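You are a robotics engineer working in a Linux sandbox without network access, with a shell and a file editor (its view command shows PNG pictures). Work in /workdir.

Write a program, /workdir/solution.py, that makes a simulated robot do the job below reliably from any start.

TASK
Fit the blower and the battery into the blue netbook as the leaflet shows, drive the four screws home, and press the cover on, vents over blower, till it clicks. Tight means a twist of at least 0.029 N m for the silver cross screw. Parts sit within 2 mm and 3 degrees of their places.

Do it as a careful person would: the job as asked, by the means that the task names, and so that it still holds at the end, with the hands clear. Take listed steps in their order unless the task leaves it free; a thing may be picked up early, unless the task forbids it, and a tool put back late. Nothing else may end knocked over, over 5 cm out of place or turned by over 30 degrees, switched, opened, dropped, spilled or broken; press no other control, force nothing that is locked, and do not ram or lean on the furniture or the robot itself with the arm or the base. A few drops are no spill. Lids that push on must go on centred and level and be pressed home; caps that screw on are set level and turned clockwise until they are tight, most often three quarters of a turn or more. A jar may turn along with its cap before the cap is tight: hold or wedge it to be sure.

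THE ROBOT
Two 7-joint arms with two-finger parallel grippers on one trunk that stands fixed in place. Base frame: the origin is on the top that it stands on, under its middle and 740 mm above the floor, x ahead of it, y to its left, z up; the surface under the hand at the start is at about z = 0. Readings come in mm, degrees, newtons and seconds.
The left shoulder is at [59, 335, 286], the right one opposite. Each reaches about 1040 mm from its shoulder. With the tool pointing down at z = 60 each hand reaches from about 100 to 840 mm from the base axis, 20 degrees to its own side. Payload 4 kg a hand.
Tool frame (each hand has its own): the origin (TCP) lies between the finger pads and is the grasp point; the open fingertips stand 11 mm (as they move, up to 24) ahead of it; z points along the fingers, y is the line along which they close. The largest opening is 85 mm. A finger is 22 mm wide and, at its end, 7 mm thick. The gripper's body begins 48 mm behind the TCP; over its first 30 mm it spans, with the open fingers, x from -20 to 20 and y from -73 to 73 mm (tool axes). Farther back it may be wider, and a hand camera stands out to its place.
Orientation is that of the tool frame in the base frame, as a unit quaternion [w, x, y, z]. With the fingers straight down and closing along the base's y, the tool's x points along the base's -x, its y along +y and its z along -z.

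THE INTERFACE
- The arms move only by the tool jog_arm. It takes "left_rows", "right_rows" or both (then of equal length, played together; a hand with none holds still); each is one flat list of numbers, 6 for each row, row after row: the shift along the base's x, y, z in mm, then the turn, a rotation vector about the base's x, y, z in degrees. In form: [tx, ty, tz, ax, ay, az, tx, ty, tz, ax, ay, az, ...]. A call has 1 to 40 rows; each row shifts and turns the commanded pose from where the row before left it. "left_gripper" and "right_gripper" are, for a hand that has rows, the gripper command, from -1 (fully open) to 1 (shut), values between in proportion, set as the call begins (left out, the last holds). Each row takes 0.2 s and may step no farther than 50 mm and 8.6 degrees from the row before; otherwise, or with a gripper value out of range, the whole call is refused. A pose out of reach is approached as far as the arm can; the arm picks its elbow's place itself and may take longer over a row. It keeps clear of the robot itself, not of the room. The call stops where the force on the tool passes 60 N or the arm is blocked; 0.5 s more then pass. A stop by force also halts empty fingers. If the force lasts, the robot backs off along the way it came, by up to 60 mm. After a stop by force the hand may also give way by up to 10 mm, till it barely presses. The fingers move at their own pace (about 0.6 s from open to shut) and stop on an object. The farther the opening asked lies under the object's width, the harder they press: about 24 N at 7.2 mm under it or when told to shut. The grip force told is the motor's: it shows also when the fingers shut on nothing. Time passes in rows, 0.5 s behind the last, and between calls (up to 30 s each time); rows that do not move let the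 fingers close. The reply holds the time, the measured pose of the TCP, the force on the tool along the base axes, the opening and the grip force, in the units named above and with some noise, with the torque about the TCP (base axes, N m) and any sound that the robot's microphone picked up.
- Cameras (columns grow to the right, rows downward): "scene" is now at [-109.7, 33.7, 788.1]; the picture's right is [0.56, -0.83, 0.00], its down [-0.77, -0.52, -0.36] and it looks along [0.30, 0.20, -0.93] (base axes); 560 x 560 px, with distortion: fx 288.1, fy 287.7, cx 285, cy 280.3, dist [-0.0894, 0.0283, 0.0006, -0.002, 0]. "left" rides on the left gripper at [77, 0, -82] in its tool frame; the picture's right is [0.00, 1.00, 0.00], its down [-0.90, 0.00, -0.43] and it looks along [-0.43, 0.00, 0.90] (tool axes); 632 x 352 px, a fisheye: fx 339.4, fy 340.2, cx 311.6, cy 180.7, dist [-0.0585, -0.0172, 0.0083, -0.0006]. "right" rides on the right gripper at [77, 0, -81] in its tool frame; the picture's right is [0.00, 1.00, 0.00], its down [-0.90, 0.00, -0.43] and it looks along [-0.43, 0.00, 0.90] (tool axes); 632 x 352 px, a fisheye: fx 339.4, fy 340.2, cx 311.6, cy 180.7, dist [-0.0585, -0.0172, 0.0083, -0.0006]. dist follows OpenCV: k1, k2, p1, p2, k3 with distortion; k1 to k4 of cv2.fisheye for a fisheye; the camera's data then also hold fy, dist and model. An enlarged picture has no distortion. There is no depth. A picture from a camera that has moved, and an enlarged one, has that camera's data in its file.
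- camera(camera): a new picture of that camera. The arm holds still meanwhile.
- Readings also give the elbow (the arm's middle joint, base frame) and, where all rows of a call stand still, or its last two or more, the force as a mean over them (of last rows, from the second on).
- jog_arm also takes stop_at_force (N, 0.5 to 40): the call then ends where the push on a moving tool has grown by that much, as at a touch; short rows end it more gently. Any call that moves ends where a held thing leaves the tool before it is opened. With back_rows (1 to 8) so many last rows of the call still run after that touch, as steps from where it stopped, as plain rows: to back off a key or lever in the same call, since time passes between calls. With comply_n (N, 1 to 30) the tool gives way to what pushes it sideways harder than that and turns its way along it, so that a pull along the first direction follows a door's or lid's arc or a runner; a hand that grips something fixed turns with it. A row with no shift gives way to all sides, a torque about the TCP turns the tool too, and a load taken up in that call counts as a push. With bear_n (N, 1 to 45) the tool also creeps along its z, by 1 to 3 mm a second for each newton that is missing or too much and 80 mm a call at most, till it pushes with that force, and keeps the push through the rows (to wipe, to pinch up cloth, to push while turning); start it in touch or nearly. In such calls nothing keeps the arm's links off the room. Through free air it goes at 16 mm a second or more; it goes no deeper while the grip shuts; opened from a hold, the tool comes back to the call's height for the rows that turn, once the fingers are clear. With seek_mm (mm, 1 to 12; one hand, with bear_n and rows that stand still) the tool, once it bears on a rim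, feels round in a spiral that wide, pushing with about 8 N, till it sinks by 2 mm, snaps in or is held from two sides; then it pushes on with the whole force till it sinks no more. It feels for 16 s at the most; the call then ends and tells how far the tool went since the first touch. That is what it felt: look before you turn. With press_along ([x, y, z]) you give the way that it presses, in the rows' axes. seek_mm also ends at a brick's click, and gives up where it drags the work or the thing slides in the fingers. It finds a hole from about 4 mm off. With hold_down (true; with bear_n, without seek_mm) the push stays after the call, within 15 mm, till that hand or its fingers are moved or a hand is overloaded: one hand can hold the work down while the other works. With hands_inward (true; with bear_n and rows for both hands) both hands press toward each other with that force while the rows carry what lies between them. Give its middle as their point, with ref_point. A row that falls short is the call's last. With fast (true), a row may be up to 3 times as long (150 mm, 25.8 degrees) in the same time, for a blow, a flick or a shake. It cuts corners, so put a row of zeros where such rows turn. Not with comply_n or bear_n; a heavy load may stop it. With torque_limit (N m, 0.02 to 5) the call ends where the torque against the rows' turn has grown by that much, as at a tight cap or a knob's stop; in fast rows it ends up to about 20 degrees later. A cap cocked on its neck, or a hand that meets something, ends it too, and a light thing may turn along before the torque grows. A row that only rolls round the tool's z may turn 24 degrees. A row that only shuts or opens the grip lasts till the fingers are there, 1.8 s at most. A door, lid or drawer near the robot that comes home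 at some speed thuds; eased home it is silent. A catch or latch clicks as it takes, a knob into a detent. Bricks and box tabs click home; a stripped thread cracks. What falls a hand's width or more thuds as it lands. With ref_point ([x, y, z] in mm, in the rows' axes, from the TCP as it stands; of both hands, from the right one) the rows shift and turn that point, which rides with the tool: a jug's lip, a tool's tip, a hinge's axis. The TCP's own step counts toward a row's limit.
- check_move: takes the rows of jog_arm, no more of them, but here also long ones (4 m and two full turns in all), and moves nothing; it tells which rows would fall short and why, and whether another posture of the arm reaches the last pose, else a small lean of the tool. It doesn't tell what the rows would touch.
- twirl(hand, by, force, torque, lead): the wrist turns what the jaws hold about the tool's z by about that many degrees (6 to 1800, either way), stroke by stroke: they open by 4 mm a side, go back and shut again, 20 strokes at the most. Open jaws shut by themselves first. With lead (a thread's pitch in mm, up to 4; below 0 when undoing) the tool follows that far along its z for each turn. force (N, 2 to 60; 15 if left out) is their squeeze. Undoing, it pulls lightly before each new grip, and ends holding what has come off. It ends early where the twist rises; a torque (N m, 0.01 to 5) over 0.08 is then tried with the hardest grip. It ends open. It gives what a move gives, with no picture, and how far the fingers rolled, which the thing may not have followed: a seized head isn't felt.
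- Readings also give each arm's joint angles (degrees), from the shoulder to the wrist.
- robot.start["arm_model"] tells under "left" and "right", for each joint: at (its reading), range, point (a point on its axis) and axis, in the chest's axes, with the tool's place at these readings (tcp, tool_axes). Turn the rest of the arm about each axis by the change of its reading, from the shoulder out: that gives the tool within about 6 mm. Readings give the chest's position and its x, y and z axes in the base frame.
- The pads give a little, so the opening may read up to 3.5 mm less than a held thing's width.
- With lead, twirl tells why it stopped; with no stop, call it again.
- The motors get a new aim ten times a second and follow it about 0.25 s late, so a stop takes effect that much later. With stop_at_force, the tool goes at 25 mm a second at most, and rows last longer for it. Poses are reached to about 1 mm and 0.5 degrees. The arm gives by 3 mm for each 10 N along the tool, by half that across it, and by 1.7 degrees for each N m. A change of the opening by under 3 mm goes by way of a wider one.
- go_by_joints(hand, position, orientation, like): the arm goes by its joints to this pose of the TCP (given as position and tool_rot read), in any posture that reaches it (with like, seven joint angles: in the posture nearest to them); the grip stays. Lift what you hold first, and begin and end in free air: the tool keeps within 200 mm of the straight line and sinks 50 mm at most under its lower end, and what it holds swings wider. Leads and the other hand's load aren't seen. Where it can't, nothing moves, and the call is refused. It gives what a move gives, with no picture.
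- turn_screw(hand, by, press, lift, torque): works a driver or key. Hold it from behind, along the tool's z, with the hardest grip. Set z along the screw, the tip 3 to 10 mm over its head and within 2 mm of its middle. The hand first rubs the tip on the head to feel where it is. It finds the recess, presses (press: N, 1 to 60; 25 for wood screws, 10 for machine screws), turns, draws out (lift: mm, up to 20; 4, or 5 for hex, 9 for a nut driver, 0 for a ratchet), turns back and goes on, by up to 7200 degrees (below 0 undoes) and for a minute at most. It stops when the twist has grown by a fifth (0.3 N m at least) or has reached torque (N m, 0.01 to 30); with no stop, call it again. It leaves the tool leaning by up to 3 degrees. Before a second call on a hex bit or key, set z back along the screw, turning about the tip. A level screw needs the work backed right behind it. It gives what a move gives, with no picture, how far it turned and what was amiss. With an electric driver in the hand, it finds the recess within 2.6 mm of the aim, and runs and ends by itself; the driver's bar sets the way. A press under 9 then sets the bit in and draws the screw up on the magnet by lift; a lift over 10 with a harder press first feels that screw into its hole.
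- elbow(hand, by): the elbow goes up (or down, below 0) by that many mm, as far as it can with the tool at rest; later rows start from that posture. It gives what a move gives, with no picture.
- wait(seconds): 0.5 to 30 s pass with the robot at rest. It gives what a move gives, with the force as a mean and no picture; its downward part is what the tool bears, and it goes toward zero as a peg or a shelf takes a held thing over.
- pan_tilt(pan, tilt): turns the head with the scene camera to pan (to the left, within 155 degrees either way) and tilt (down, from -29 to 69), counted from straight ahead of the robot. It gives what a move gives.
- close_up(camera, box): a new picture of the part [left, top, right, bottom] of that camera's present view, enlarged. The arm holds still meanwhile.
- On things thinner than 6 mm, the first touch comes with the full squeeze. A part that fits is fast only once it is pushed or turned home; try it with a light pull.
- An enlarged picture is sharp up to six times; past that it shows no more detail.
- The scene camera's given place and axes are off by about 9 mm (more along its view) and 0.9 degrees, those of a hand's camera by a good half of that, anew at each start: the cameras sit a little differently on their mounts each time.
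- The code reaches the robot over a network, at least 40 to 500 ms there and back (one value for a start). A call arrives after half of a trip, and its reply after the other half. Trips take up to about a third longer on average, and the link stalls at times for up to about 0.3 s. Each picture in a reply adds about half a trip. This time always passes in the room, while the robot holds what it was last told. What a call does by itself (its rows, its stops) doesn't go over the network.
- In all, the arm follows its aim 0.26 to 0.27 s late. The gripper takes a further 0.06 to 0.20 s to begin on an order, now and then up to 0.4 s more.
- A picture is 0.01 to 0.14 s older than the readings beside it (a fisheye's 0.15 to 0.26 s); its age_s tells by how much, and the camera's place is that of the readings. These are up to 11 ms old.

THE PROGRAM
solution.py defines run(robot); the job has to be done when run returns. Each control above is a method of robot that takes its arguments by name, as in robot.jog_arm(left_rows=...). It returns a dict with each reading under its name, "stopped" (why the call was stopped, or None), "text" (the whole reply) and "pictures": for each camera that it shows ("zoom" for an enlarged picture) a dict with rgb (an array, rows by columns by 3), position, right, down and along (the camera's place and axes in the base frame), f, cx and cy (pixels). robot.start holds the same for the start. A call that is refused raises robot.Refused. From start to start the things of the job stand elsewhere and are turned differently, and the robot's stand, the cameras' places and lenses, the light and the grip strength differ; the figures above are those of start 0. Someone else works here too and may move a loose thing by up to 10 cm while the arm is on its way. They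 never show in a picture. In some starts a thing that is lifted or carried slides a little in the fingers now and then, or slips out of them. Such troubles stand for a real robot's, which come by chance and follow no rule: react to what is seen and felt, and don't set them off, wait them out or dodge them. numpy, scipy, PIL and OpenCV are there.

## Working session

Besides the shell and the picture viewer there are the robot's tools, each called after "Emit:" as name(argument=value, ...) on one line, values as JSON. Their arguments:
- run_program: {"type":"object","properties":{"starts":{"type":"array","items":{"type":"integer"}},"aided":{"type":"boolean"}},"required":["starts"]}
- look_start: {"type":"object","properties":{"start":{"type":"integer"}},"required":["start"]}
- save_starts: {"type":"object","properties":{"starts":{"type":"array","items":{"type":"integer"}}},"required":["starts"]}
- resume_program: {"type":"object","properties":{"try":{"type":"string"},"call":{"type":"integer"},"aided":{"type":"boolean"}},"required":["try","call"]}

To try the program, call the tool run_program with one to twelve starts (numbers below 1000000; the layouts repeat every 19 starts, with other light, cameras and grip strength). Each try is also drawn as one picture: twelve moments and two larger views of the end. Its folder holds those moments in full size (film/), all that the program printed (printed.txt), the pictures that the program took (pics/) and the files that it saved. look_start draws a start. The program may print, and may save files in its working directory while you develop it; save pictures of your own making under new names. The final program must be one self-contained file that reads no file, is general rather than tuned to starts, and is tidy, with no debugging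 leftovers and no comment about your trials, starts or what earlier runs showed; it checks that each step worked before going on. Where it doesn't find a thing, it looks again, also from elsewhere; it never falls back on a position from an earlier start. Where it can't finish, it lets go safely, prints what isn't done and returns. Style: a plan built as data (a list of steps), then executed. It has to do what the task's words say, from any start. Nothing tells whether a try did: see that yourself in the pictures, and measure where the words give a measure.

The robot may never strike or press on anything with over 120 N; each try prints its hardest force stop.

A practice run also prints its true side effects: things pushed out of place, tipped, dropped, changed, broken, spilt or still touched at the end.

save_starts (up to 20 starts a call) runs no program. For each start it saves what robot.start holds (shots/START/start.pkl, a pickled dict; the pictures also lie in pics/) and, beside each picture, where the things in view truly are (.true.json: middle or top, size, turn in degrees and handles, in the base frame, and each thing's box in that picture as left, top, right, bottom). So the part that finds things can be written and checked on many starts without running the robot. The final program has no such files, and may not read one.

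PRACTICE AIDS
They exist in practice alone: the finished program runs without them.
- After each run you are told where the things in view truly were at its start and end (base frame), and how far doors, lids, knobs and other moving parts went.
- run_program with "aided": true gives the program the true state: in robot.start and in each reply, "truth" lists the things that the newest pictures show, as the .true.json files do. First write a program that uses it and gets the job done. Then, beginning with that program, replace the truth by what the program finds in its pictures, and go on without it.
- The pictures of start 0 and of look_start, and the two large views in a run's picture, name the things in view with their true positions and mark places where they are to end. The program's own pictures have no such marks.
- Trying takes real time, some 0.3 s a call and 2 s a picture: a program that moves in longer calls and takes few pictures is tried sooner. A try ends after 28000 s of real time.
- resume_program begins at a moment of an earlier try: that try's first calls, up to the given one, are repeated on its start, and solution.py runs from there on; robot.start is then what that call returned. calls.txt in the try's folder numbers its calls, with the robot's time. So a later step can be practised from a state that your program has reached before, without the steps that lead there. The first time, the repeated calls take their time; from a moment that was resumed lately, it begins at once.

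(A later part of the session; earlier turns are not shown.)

```bash
cd /workdir; ls; ls src dev runs 2>/dev/null; wc -l src/*.py; cat build.sh
```

```text
__pycache__
build.sh
dev
mont.py
pics
runs
shots
solution.py
src
start0
tools_show.py
dev:
am3.py
base.py
c1.py
c2.py
c3.py
c4.py
d1.py
data.py
e1.py
e10.py
e11.py
e12.py
e13.py
e14.py
e15.py
e16.py
e17.py
e18.py
e2.py
e3.py
e4.py
e5.py
e6.py
e7.py
e8.py
e9.py
hooks.py
kin.py
lm.py
m1.py
mock.py
pm.py
pv.py
r.py
refine.py
s1.py
s2.pkl
s2.py
s3.py
t1.py
t10.py
t2.py
t3.py
t4.py
t5.py
t6.py
t7.py
t8.py
t9.py
v.py
x1.py
x2.py
x3.py

runs:
002_start3
003_start3
004_start3
005_start3
006_start3
007_start3
008_start3
009_start3
010_start3
011_start3
012_start3
013_start3
014_start3
015_start3
016_start3
017_start3
018_start3
019_start3
020_start3
021_start3
022_start3
023_start0
023_start13
023_start4
023_start6
024_start1
024_start10
024_start11
024_start12
024_start14
024_start15
024_start2
024_start3
024_start5
024_start7
024_start8
024_start9
025_start16
025_start17
025_start18
026_start11
026_start31
027_start19
027_start20
027_start21
027_start22
027_start23
027_start24
027_start25
027_start26
027_start27
027_start28
028_start28
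028_start29
028_start30
028_start32
028_start33
028_start34
028_start35
028_start36
028_start37
028_start50
029_start0
029_start4
029_start7
030_start0
031_start0

src:
a_geometry.py
b_models.py
c_vision.py
d_finding.py
e_arms.py
f_motion.py
g_bench.py
h_handling.py
i_fitting.py
j_plan.py
   82 src/a_geometry.py
  148 src/b_models.py
  242 src/c_vision.py
  126 src/d_finding.py
  117 src/e_arms.py
  301 src/f_motion.py
  244 src/g_bench.py
  213 src/h_handling.py
  178 src/i_fitting.py
   21 src/j_plan.py
 1672 total
#!/bin/sh
cd /workdir; cat src/[a-y]_*.py "$@" > solution.py; python3 -m py_compile solution.py
```

```bash
cd /workdir; cat src/a_geometry.py src/b_models.py
```

```text
import contextlib
import itertools
from collections import namedtuple

import cv2
import numpy as np
from scipy.optimize import least_squares
from scipy.spatial.transform import Rotation


class Trouble(Exception):
    """Something that a step cannot put right by itself."""


# ---------------------------------------------------------------- frames

def frame(shift=(0, 0, 0), turn=(0, 0, 0)):
    """A 4 x 4 pose from a shift and a rotation vector."""
    pose = np.eye(4)
    pose[:3, :3] = cv2.Rodrigues(np.radians(np.array(turn, float)))[0]
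    pose[:3, 3] = shift
    return pose


def flat(x=0.0, y=0.0, z=0.0, yaw=0.0):
    return frame((x, y, z), (0, 0, yaw))


def apply(pose, points):
    return np.asarray(points, float) @ pose[:3, :3].T + pose[:3, 3]


def inverse(pose):
    return np.linalg.inv(pose)


def turn_of(pose):
    return np.degrees(Rotation.from_matrix(pose[:3, :3]).as_rotvec())


def yaw_of(pose):
    return np.degrees(np.arctan2(pose[1, 0], pose[0, 0]))


def tilt_of(pose):
    return np.degrees(np.arccos(np.clip(pose[2, 2], -1, 1)))


def apart(a, b):
    """The level distance between two poses."""
    return np.hypot(*(a - b)[:2, 3])


def length(vectors):
    return np.linalg.norm(vectors, axis=-1)


def unit(vectors):
    return vectors / np.maximum(length(vectors), 1e-9)[..., None]


def corners(*spans):
    return np.array(list(itertools.product(*spans)), float)


DOWN = frame(turn=(0, 180, 0))
Box = namedtuple("Box", "pose half")


def box(pose, *spans):
    spans = np.array(spans, float)
    return Box(pose @ frame(spans.mean(1)), (spans[:, 1] - spans[:, 0]) / 2)


def box_corners(block):
    return apply(block.pose, corners(*[(-half, half) for half in block.half]))


def box_distance(block, points):
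    excess = np.abs(apply(inverse(block.pose), points)) - block.half
    return length(np.maximum(excess, 0)) + np.minimum(excess.max(-1), 0)


# ---------------------------------------------------------------- what the things look like

def disc(u, v, radius, start=0, end=360):
    angles = np.radians(np.arange(start, end + 1e-6, 15))
    return np.stack([u + radius * np.cos(angles), v + radius * np.sin(angles)], 1)


def rect(u0, u1, v0, v1, radius=0):
    centres = ((u1 - radius, v1 - radius), (u0 + radius, v1 - radius),
               (u0 + radius, v0 + radius), (u1 - radius, v0 + radius))
    return np.vstack([disc(u, v, radius, 90 * i, 90 * i + 90) for i, (u, v) in enumerate(centres)])


def around(u, v, half):
    return rect(u - half, u + half, v - half, v + half)


# How a part stands out from what lies round it, as weights on red, green and blue.
LIGHTER, BLUER, GREENER = np.array([[.58, .58, .58], [-.75, -.2, .95], [-.5, 1, -.5]])
DARKER, WARMER, ANYHOW = -LIGHTER, -BLUER, np.zeros(3)
MAT, BLUE, BLACK = (95, 120, 100), (40, 75, 130), (45, 45, 47)
GREY, SILVER, WHITE = (125, 125, 130), (155, 155, 162), (205, 205, 205)
COPPER, BRASS, GREEN = (160, 95, 55), (170, 135, 50), (35, 145, 55)

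# A part is an outline at the height `top`; a solid one reaches down to `bottom`.
Part = namedtuple("Part", "outline top colour contrast bottom", defaults=(None, None))


class Model:
    """A thing as painted parts (to find it) and as points on their edges (to measure it)."""

    def __init__(self, parts, level, spacing, round_=False):
        self.parts, self.level, self.round = parts, level, round_
        outlines = np.vstack([part.outline for part in parts])
        self.radius = length(outlines).max()
        self.grain = self.radius / 400
        self.rasters = [self.raster(part.outline) for part in parts]
        rows = []
        for index, part in enumerate(parts):
            if part.contrast is None:
                continue
            ring = np.vstack([part.outline, part.outline[:1]])
            run = np.r_[0, np.cumsum(length(np.diff(ring, axis=0)))]
            count = max(6, int(run[-1] / spacing))
            stations = (np.arange(count) + 0.5) * run[-1] / count
            before, points, after = (np.stack([np.interp(stations + ds, run, ring[:, i]) for i in (0, 1)], 1)
                                     for ds in (-0.4, 0, 0.4))
            for point, (du, dv), straight in zip(points, unit(after - before), length(after - before) > 0.78):
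                if straight:
                    bottom = part.top if part.bottom is None else part.bottom
                    rows.append([*point, part.top, dv, -du, 0, bottom, index, *part.contrast])
        rows = np.array(rows)
        self.points, self.normals, self.bottoms = rows[:, :3], rows[:, 3:6], rows[:, 6]
        self.owners, self.contrasts = rows[:, 7].astype(int), rows[:, 8:]

    def raster(self, outline):
        image = np.zeros((803, 803), np.uint8)
        return cv2.fillPoly(image, [np.round(outline / self.grain + 401).astype(np.int32)], 1) > 0

    def edges(self, eye):
        """The edge points as seen from `eye` (in the thing's axes), and which of them show."""
        points = self.points.copy()
        facing = np.sum(self.normals * (eye - points), 1) > 0
        points[facing, 2] = self.bottoms[facing]
        rays = eye - points
        shown = np.full(len(points), eye[2] > points[:, 2].max())
        outside = points + 0.5 * self.normals
        for index, (part, raster) in enumerate(zip(self.parts, self.rasters)):
            if part.bottom is None:
                continue
            for height in np.linspace(part.bottom, part.top, 3):
                rise = np.maximum(height - points[:, 2], 0)
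                crossing = outside + rays * (rise / np.maximum(rays[:, 2], 1))[:, None]
                column, row = np.clip(np.round(crossing[:, :2] / self.grain + 401), 0, 802).astype(int).T
                shown &= ~(raster[row, column] & (self.owners < index) & (part.top > points[:, 2] + 0.05))
        return points, shown

    def painted(self, yaw, scale):
        """The thing from above, `scale` mm a pixel, and the pixels that belong to it or its edge."""
        half, fine = int(self.radius / scale) + 4, 3
        size = (2 * half + 1) * fine
        image, mask = np.full((size, size, 3), MAT, np.uint8), np.zeros((size, size), np.uint8)
        for part in self.parts:
            outline = part.outline @ flat(yaw=yaw)[:2, :2].T * fine / scale + (size - 1) / 2
            cv2.fillPoly(image, [np.round(outline).astype(np.int32)], part.colour)
            cv2.fillPoly(mask, [np.round(outline).astype(np.int32)], 1)
        image = cv2.resize(image, (2 * half + 1,) * 2, interpolation=cv2.INTER_AREA)
        return image, cv2.dilate(mask[1::fine, 1::fine], np.ones((5, 5), np.uint8))


HOLES = ((-107, -60), (-60, -17), (60, -17), (107, -60))
TABS = [(u, v + 50) for u, v in HOLES]

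NETBOOK = Model([
    Part(rect(-139.9, 139.9, -94.9, 94.9, 6), 24, BLUE, BLUER, 4.5),
    Part(rect(-137.8, 137.8, -92.8, 92.8, 4), 23.6, BLACK, WARMER),
    Part(rect(-133, 133, -89, 89), 10, GREY),
    Part(rect(-40, 133, 4, 88), 12.6, BLUE, BLUER),
    Part(rect(-110, -58, 75, 90), 20, COPPER),
    Part(rect(12, 44, 36, 68), 14.8, SILVER, LIGHTER),
    Part(rect(66, 88, 30, 74), 15, MAT),
    Part(rect(68.9, 85.1, 35.9, 62.1), 15.6, WHITE, LIGHTER),
    Part(rect(19.9, 40.1, 4.9, 11.1), 15.6, WHITE, LIGHTER),
    *[Part(rect(119.9, 135.1, v - 7.1, v + 7.1), 18.1, WHITE, LIGHTER) for v in (18, 42, 66)],
    *[Part(rect(u - 9, u + 9, -88, -29), 18, BLACK) for u in (-125, 125)],
    *[Part(disc(u, v, 4.2), 16.4, BRASS, WARMER) for u, v in HOLES],
], level=16, spacing=5)

BLOWER = Model([
    Part(rect(24, 35.7, -4.1, 6.1), 4.9, BLACK, DARKER, 4.3),
    Part(rect(-35.7, -16, -24.1, -13.9), 4.9, BLACK, DARKER, 4.3),
    Part(disc(30, 1, 2), 4.9, MAT),
    Part(disc(-30, -19, 2), 4.9, MAT),
    Part(np.vstack([disc(0, -3, 24.45, 180, 360), [[24.45, 27.8], [-24.45, 27.8]]]), 8.2, SILVER, ANYHOW, 0.9),
    Part(disc(0, -3, 17.45), 8.3, (70, 70, 72), DARKER),
    Part(disc(0, -3, 6.8), 9, WHITE, LIGHTER),
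], level=8, spacing=2)

BATTERY = Model([
    *[Part(around(u, v, 7), 8, BLACK, DARKER, 7.2) for u, v in TABS],
    *[Part(disc(u, v, 2.25), 7.8, MAT, LIGHTER) for u, v in TABS],
    Part(rect(20.5, 39.5, 26, 34), 7, WHITE),
    Part(rect(-99.8, 99.8, -25.85, 25.85), 9, BLACK, DARKER, -0.5),
    Part(rect(58, 94.4, -3.35, 18.7), 9.7, WHITE, LIGHTER),
], level=10, spacing=3)

STRIPS = (73.7, -66.1)
COVER = Model([
    Part(rect(-139.9, 139.9, -94.9, 94.9, 8), 5.4, BLUE, BLUER, 3),
    *[Part(rect(u - 1.35, u + 1.35, v - 6.45, v + 6.45), 6.5, BLACK, DARKER)
      for u in np.linspace(-110.8, -58.8, 11) for v in (24, 40, 56)],
    Part(rect(-22, 60, -33, -4), 6, (45, 70, 110)),
    *[Part(rect(-109.7, 109.7, v - 4.9, v + 4.9, 2), 12.6, BLACK, WARMER, 7) for v in STRIPS],
], level=6, spacing=5)

DRIVER = Model([
    Part(disc(0, 0, 8.5), 39.7, GREEN, GREENER),
    Part(disc(0, 0, 8.6), 127, GREEN, None, 40.5),
    Part(disc(0, 0, 9.5), 128.2, GREEN, GREENER + LIGHTER / 2),
], level=128, spacing=1, round_=True)

FOOT = Model([
    Part(disc(0, 0, 29.9), 5.2, BLACK, DARKER, 0.4),
    Part(disc(0, 0, 11), 39, BLACK, None, 5.2),
], level=4, spacing=3, round_=True)

SCREW = Model([Part(disc(0, 0, 3.05), 12, SILVER, ANYHOW)], level=12, spacing=0.5, round_=True)
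```

```bash
cd /workdir; cat src/c_vision.py src/d_finding.py
```

```text
# ---------------------------------------------------------------- pictures

class View:
    """An enlarged picture. `mount` is the shared correction of its camera's given place and axes."""

    def __init__(self, picture, carrier, mount):
        self.rgb = picture["rgb"].astype(np.float32)
        self.f, self.centre = picture["f"], np.array([picture["cx"], picture["cy"]])
        self.carrier, self.mount, self.aim = carrier, mount, np.eye(4)
        self.aim[:3, :3] = carrier[:3, :3].T @ axes_of(picture)
        self.clear = (self.rgb.sum(-1) > 0).astype(np.uint8)
        self.clear[:2] = self.clear[-2:] = self.clear[:, :2] = self.clear[:, -2:] = 0

    @property
    def camera(self):
        return self.carrier @ frame(self.mount[:3], self.mount[3:]) @ self.aim

    def pixels(self, points):
        local = apply(inverse(self.camera), points)
        return self.centre + self.f * local[..., :2] / np.maximum(local[..., 2:], 1e-3)

    def ground(self, pixels, height):
        """Where the rays through these pixels meet the level plane at `height`."""
        camera, offsets = self.camera, (np.asarray(pixels, float) - self.centre) / self.f
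        rays = offsets @ camera[:3, :2].T + camera[:3, 2]
        return camera[:3, 3] + rays * (height - camera[2, 3]) / np.minimum(rays[..., 2:], -0.05)

    def sample(self, points):
        """The colours at a grid of points, and where they are not hidden."""
        pixels = np.clip(self.pixels(points), -9, 9999).astype(np.float32)
        return (cv2.remap(self.rgb, pixels, None, cv2.INTER_LINEAR),
                cv2.remap(self.clear, pixels, None, cv2.INTER_NEAREST) > 0)

    def hide(self, points):
        """Mark the convex body with these corners as part of the robot."""
        ahead = apply(inverse(self.camera), points)[:, 2] > 5
        if ahead.sum() > 2:
            hull = cv2.convexHull(np.clip(self.pixels(points[ahead]), -2e4, 2e4).astype(np.int32))
            cv2.fillConvexPoly(self.clear, hull, 0)


def axes_of(picture):
    left, _, right = np.linalg.svd(np.stack([picture["right"], picture["down"], picture["along"]], 1))
    return left @ right


class Chart:
    """Pictures laid flat on a level plane. Columns run along x, rows along y.

    Where pictures overlap the sharpest counts, but the first picture's camera goes before others.
    """

    def __init__(self, views, low, high, height, scale):
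        self.low, self.scale = np.array(low[:2], float), scale
        xs, ys = (np.arange(low[i], high[i], scale) for i in (0, 1))
        self.rgb = np.zeros((len(ys), len(xs), 3), np.float32)
        self.views, self.height, self.source = views, height, np.full(self.rgb.shape[:2], -1)
        sharpness = np.zeros(self.rgb.shape[:2], np.float32)
        for index, view in enumerate(views):
            reach = view.ground(corners(*[(0, len(view.rgb))] * 2), height)[:, :2]
            (c0, r0), (c1, r1) = np.maximum(self.cell([reach.min(0), reach.max(0)]), 0).astype(int)
            grid = np.stack(np.broadcast_arrays(xs[c0:c1], ys[r0:r1, None], height), -1)
            if not grid.size:
                continue
            detail = view.f / length(grid - view.camera[:3, 3])
            sharp, view.rgb = view.rgb, cv2.GaussianBlur(view.rgb, (0, 0), max(0.3, 0.4 * scale * detail.mean()))
            colours, clear = view.sample(grid)
            view.rgb = sharp
            detail += 100 * (view.mount is views[0].mount)
            better = clear & (detail > sharpness[r0:r1, c0:c1])
            self.rgb[r0:r1, c0:c1][better] = colours[better]
            sharpness[r0:r1, c0:c1][better] = detail[better]
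            self.source[r0:r1, c0:c1][better] = index
        self.seen = sharpness > 0

    def cell(self, points):
        return (np.asarray(points, float)[..., :2] - self.low) / self.scale

    def place(self, cells):
        return self.low + np.asarray(cells, float) * self.scale

    def at(self, mask, points):
        column, row = np.moveaxis(np.clip(self.cell(points), 0, np.array(mask.shape[::-1]) - 1).astype(int), -1, 0)
        return mask[row, column]

    def filled(self, outline):
        hull = cv2.convexHull(np.round(self.cell(outline)).astype(np.int32))
        return cv2.fillConvexPoly(np.zeros(self.seen.shape, np.uint8), hull, 1) > 0

    def shadow(self, blocks):
        """The part of the chart in which these boxes show."""
        mask = np.zeros_like(self.seen)
        for index in np.unique(self.source[self.seen]):
            view, part = self.views[index], self.source == index
            for block in blocks:
                mask |= part & self.filled(view.ground(view.pixels(box_corners(block)), self.height))
        return mask


def shades(rgb):
    """Brightness and two colour differences; light and colour cast only add to them."""
    red, green, blue = np.moveaxis(np.log(np.asarray(rgb, np.float32) + 10), -1, 0)
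    return np.stack([(red + green + blue) / 3, blue - red, green - (red + blue) / 2], -1)


def peaks(score, spacing, count, least):
    """The highest separate peaks of a picture, as (column, row, value)."""
    score, found = score.copy(), []
    while len(found) < count and score.max() > least:
        row, column = np.unravel_index(score.argmax(), score.shape)
        found.append((column, row, score[row, column]))
        cv2.circle(score, (int(column), int(row)), int(spacing), float(least), -1)
    return found


def likely_poses(model, views, low, high, base, yaws=range(0, 360, 6), cells=32):
    """Level poses, within a rectangle of the table, at which the pictures resemble the model; the best first."""
    scale = model.radius / cells
    margin = (int(model.radius / scale) + 4) * scale
    chart = Chart(views, np.subtract(low, margin), np.add(high, margin + scale), base + model.level, scale)
    if not chart.seen.any():
        return []
    image = shades(chart.rgb)
    image[~chart.seen] = np.median(image[chart.seen], 0)
    image = cv2.GaussianBlur(image - image.mean((0, 1)), (0, 0), 0.8)
    found = []
    for yaw in (0,) if model.round else yaws:
        paint, mask = model.painted(yaw, scale)
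        mask = (mask / mask.sum()).astype(np.float32)
        paint = cv2.GaussianBlur(shades(paint), (0, 0), 0.8)
        paint -= np.einsum("ij,ijk->k", mask, paint)
        power = np.einsum("ij,ijk->", mask, paint ** 2)
        inner = np.s_[len(mask) // 2:-(len(mask) // 2), len(mask) // 2:-(len(mask) // 2)]
        spread = (cv2.filter2D((image ** 2).sum(-1), -1, mask) - (cv2.filter2D(image, -1, mask) ** 2).sum(-1))[inner]
        score = cv2.matchTemplate(image, paint * mask[..., None], cv2.TM_CCORR)
        score /= np.sqrt(power * (np.maximum(spread, 0) + 0.1 * power))
        found += [(value, flat(*(chart.place((column, row)) + margin), base, yaw))
                  for column, row, value in peaks(score, 16, 2, 0.25)]
    best = []
    for _, pose in sorted(found, key=lambda entry: -entry[0]):
        if all(apart(pose, other) > model.radius / 4 or pose[:2, 0] @ other[:2, 0] < 0.9 for other in best):
            best.append(pose)
    return best[:4]


Match = namedtuple("Match", "view shown points pixels across found offsets")
Fit = namedtuple("Fit", "pose score shown")


def match_edges(model, pose, view, reach):
    """For each edge point that shows, the strongest fitting edge within `reach` mm across it."""
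    eye = view.camera[:3, 3]
    points, shown = model.edges(apply(inverse(pose), eye))
    places, normals = apply(pose, points), model.normals @ pose[:3, :3].T
    tangents = np.cross(pose[:3, 2], normals)
    pixel = np.median(length(places - eye)) / view.f
    step = max(pixel * 0.7, reach / 12)
    count = int(np.ceil(max(reach, 2 * pixel) / step))
    offsets = np.arange(-count - 3, count + 4) * step
    lines = places[:, None] + offsets[:, None] * normals[:, None]
    samples = [view.sample(lines + side * step * tangents[:, None]) for side in (-1.5, 0, 1.5)]
    shown &= samples[1][1].all(1)
    colours = sum(sample[0] for sample in samples) / 3
    inward = cv2.filter2D(colours, -1, np.array([[0.5, 1, 0, -1, -0.5]]))[:, 2:-2]
    strength = np.where(model.contrasts.any(1)[:, None], np.sum(inward * model.contrasts[:, None], -1), length(inward))
    strength /= colours.mean((1, 2))[:, None] + 30
    middle, inner = strength[:, 1:-1], offsets[3:-3]
    ridges = (middle >= strength[:, :-2]) & (middle >= strength[:, 2:]) & (middle > 0.07)
    best = np.argmax(ridges * np.minimum(middle, 0.6) * np.exp(-(inner / inner[-1]) ** 2), 1)
    rows = np.arange(len(best))
    a, b, c = (strength[rows, best + i] for i in range(3))
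    offset = inner[best] + step * np.clip(0.5 * (c - a) / np.maximum(2 * b - a - c, 1e-6), -1, 1)
    edge = places + offset[:, None] * normals
    pixels = view.pixels(edge)
    across = unit(view.pixels(edge + tangents) - pixels)[:, ::-1] * (1, -1) * (length(edge - eye) / view.f)[:, None]
    slack = max(0.45, 1.2 * pixel)
    return Match(view, shown, points[shown], pixels[shown], across[shown] * 0.45 / slack,
                 ridges[rows, best][shown], offset[shown] / slack)


LEVEL = (10, 10, 0, 0, 0, 10)
LOOSE = (10, 10, 6, 4, 4, 10)


def measure(model, views, pose, reach, play=LEVEL, pivot=None, mount=None, mount_play=(6, 6, 6, .6, .6, .6)):
    """Fit the model's edges to the pictures.

    `play` is how far the pose may be off along and about the axes of `pivot`. With `mount`,
    that camera's correction is fitted too. The score is the share of edge points that agree.
    """
    pivot = pose if pivot is None else pivot
    rest, play = inverse(pivot) @ pose, np.array(play, float)

    def posed(values):
        if mount is not None:
            mount[:] = values[6:] * mount_play
        return pivot @ frame(values[:3] * play[:3], values[3:6] * play[3:]) @ rest

    def errors(values):
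        trial = posed(values)
        misses = np.concatenate([np.sum((m.view.pixels(apply(trial, m.points)) - m.pixels) * m.across, 1)[m.found]
                                 for m in matches]) / width
        return np.r_[misses / np.sqrt(1 + np.abs(misses)) / (1 + misses ** 2 / 16) ** 0.25, 0.7 * values]

    values = np.zeros(6) if mount is None else np.r_[np.zeros(6), mount / mount_play]
    for reach in np.geomspace(max(reach, 1), 0.8, 5):
        matches = [match_edges(model, posed(values), view, reach) for view in views]
        width = reach / 3
        values = least_squares(errors, values, method="lm", diff_step=None, xtol=1e-4, max_nfev=120).x
    pose = posed(values)
    matches = [match_edges(model, pose, view, 0.8) for view in views]
    agree = np.concatenate([m.found & (np.abs(m.offsets) < 1) for m in matches])
    return Fit(pose, agree.sum() / (len(agree) + 4), np.any([m.shown for m in matches], 0).mean())


def convincing(fit):
    return fit.score > 0.6 and fit.shown > 0.2


def fit_lying(model, views, pose, reach):
    """Fit a thing that most likely lies level at the pose's height, but may not."""
    level = measure(model, views, flat(*pose[:3, 3], yaw_of(pose)), reach)
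    if model.round or level.score > 0.93:
        return level
    loose = max((measure(model, views, start, reach, LOOSE) for start in (pose, level.pose)), key=lambda fit: fit.score)
    return loose if loose.score > level.score + 0.04 else level


def search(model, views, low, high, base):
    """The best fit of the model within a rectangle of the table, or None. Each camera is asked by itself."""
    fits = []
    for _, own in itertools.groupby(views, lambda view: id(view.mount)):
        own = list(own)
        for rough in likely_poses(model, own, low, high, base):
            showing = [view for view in own if view.sample(apply(rough, model.points)[None])[1].mean() > 0.1]
            window = rough[:2, 3] + np.outer((-1, 1), (1, 1)) * model.radius / 16
            for pose in likely_poses(model, showing, *window, base, yaw_of(rough) + np.linspace(-4.5, 4.5, 7), 70)[:1]:
                fits.append(fit_lying(model, showing, pose, 2 + model.radius / 25))
                if fits[-1].score > 0.75 and fits[-1].shown > 0.7:
                    return fits[-1]
    return max(filter(convincing, fits), key=lambda fit: fit.score * min(fit.shown, 0.6), default=None)


# ---------------------------------------------------------------- finding screws

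Sighting = namedtuple("Sighting", "pose ring cross")


def fourfold(image, centre, scale):
    """How much of the pattern round this pixel repeats with each quarter turn."""
    rings = np.multiply.outer(np.arange(1.2, 2.2, 0.15), np.exp(2j * np.pi * np.arange(48) / 48)) / scale
    samples = cv2.remap(image, np.float32(centre[0] + rings.real), np.float32(centre[1] + rings.imag), cv2.INTER_LINEAR)
    power = (np.abs(np.fft.rfft(samples) / 48) ** 2).mean(0)
    return power[4::4].sum() / (power[2:].sum() + 0.012 ** 2)


def screw_heads(views, middle, radius, base, count=1):
    """Where a round head with a cross in it shows, for screws that stand at the height `base`."""
    scale = 0.1 if radius < 20 else 0.22
    chart = Chart(views, middle[:2] - radius - 4, middle[:2] + radius + 4, base + SCREW.level, scale)
    if not chart.seen.any():
        return []
    image = cv2.GaussianBlur(shades(chart.rgb), (0, 0), max(0.7, 0.16 / scale)) * np.float32((1, 2, 4))
    slopes = (cv2.Sobel(image, -1, 1, 0) + 1j * cv2.Sobel(image, -1, 0, 1)) / (8 * scale)
    power = (np.abs(slopes) ** 2).sum(-1) + 0.05 ** 2
    weight, direction = power ** 0.25, (slopes ** 2).sum(-1) / power
    steps = np.arange(-int(4.5 / scale), int(4.5 / scale) + 1) * scale
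    offsets = steps + 1j * steps[:, None]

    def gather(values, kernel):
        return cv2.filter2D(values.astype(np.float32), -1, kernel.astype(np.float32))

    rim, outward = np.exp(-((np.abs(offsets) - 3.1) / 0.5) ** 2), np.exp(2j * np.angle(offsets))
    ring = (gather(weight * direction.real, rim * outward.real)
            + gather(weight * direction.imag, rim * outward.imag)) / gather(weight, rim)
    ring *= cv2.erode(chart.seen.astype(np.uint8), np.ones((int(5 / scale),) * 2), borderValue=0)
    return [Sighting(flat(*chart.place((column, row)), base), value, fourfold(image[..., 0], (column, row), scale))
            for column, row, value in peaks(ring, 5 / scale, count, 0.45)]


def is_screw(head):
    return head.ring > 0.7 and head.cross > 0.22


# ---------------------------------------------------------------- the table and what stands on it

def table_pixels(chart):
    """Where the chart shows the bare green table."""
    tint = cv2.GaussianBlur(shades(chart.rgb), (0, 0), 0.8)
    greenish = chart.seen & (tint[..., 2] > 0.08) & (tint[..., 2] < 0.5)
    usual = np.median(tint[greenish], 0) if greenish.any() else np.zeros(3)
    return chart.seen & np.all(np.abs(tint - usual) < (0.9, 0.25, 0.45 * usual[2]), -1)


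def balanced(views):
    """One camera's views, with their colours scaled so that the table looks as it does to the others."""
    views = list(filter(None, views))
    chart = Chart(views, (-80, -700), (600, 750), 0, 5)
    gain = MAT / np.median(chart.rgb[table_pixels(chart)], 0)
    for view in views:
        view.rgb *= gain
    return views


def morph(mask, operation, size):
    kernel = cv2.getStructuringElement(cv2.MORPH_ELLIPSE, (2 * int(size) + 1,) * 2)
    return cv2.morphologyEx(mask.astype(np.uint8), operation, kernel) > 0


def patches(chart, mask, least, most=np.inf):
    """The outlines, on the table, of the mask's patches whose area lies within these bounds."""
    outlines, _ = cv2.findContours(mask.astype(np.uint8), cv2.RETR_EXTERNAL, cv2.CHAIN_APPROX_SIMPLE)
    return [chart.place(outline[:, 0]).astype(np.float32) for outline in outlines
            if least < cv2.contourArea(outline) * chart.scale ** 2 < most]


def specks(views, low, high, blocks):
    """The places of screw-sized things that lie by themselves on the table, outside these boxes."""
    chart = Chart(views, low, high, 9, 0.5)
    table = table_pixels(chart)
    other = morph(~table, cv2.MORPH_CLOSE, 2) & ~chart.shadow(blocks)
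    found = []
    for outline in patches(chart, other, 9, 130):
        middle, radius = cv2.minEnclosingCircle(outline)
        if radius < 10 and chart.at(table, disc(*middle, radius + 2)).mean() > 0.7:
            found.append(np.array(middle))
    return found


def leaflet_box(chart, table, hull):
    """The leaning board whose foot is the hull's longest side that faces the robot."""
    left, right = max(zip(hull, np.roll(hull, -1, 0)), key=lambda side: (side[0] - side[1])[1] - 2.5 * np.ptp(side, 0)[0])
    along = unit(left - right)
    on_line = hull[np.abs((hull - right) @ (along[1], -along[0])) < 9] @ along - right @ along
    ends = np.array([on_line.min(), on_line.max()])
    free = chart.at(table, right + np.outer(ends + (-14, 14), along))
    ends += max(0, 420 - np.ptp(ends)) * np.where(free, 0, (-1, 1))
    foot = flat(*right, 0, np.degrees(np.arctan2(-along[0], along[1])))
    return box(foot @ frame(turn=(0, 19, 0)), (0, 200), ends, (-100, 285))


def surroundings(views, known):
    """Boxes for the walls, the leaflets and whatever else stands on the table besides the `known` boxes."""
    chart = Chart(views, (-120, -1100), (900, 1200), 0, 2)
    table = table_pixels(chart)
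    top = np.vstack([patch for patch in patches(chart, morph(table, cv2.MORPH_OPEN, 6), 20000) if patch[:, 0].min() < 400])
    far, right, left = top[top[:, 1] > -200, 0].max(), top[:, 1].min(), top[:, 1].max()
    walls = [box(flat(), (far, 3000), (-3000, 3000), (0, 3000)), box(flat(), (-3000, 3000), (left, 3000), (0, 3000))]
    (_, r0), (c1, r1) = chart.cell([(0, right + 30), (far - 30, left - 30)]).astype(int)
    busy = np.zeros_like(table)
    busy[r0:r1, :c1] = (morph(chart.seen, cv2.MORPH_ERODE, 10) & ~table)[r0:r1, :c1]
    busy &= ~morph(chart.shadow(known), cv2.MORPH_DILATE, 4)
    tint = shades(chart.rgb) - np.median(shades(chart.rgb[table]), 0)
    paper = busy & (tint[..., 0] > 0) & (np.abs(tint[..., 1]) < 0.35)
    leaflets = []
    for outline in patches(chart, morph(morph(paper, cv2.MORPH_CLOSE, 2), cv2.MORPH_OPEN, 1), 20000):
        hull = cv2.convexHull(outline)[:, 0]
        if hull[:, 0].min() > 200:
            leaflets.append(leaflet_box(chart, table, hull))
            busy &= ~morph(chart.filled(hull), cv2.MORPH_DILATE, 5)
    clutter = []
    for outline in patches(chart, morph(busy, cv2.MORPH_OPEN, 2), 170):
        middle, (long, wide), yaw = cv2.minAreaRect(outline)
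        height = np.clip(min(long, wide) / 2, 22, 80)
        spans = np.outer(np.array([long, wide]) / 2 + (height - 19) / 3, (-1, 1))
        clutter.append(box(flat(*middle, 0, yaw), *spans, (0, height)))
    return {"walls": walls, "leaflets": leaflets, "clutter": clutter}
```

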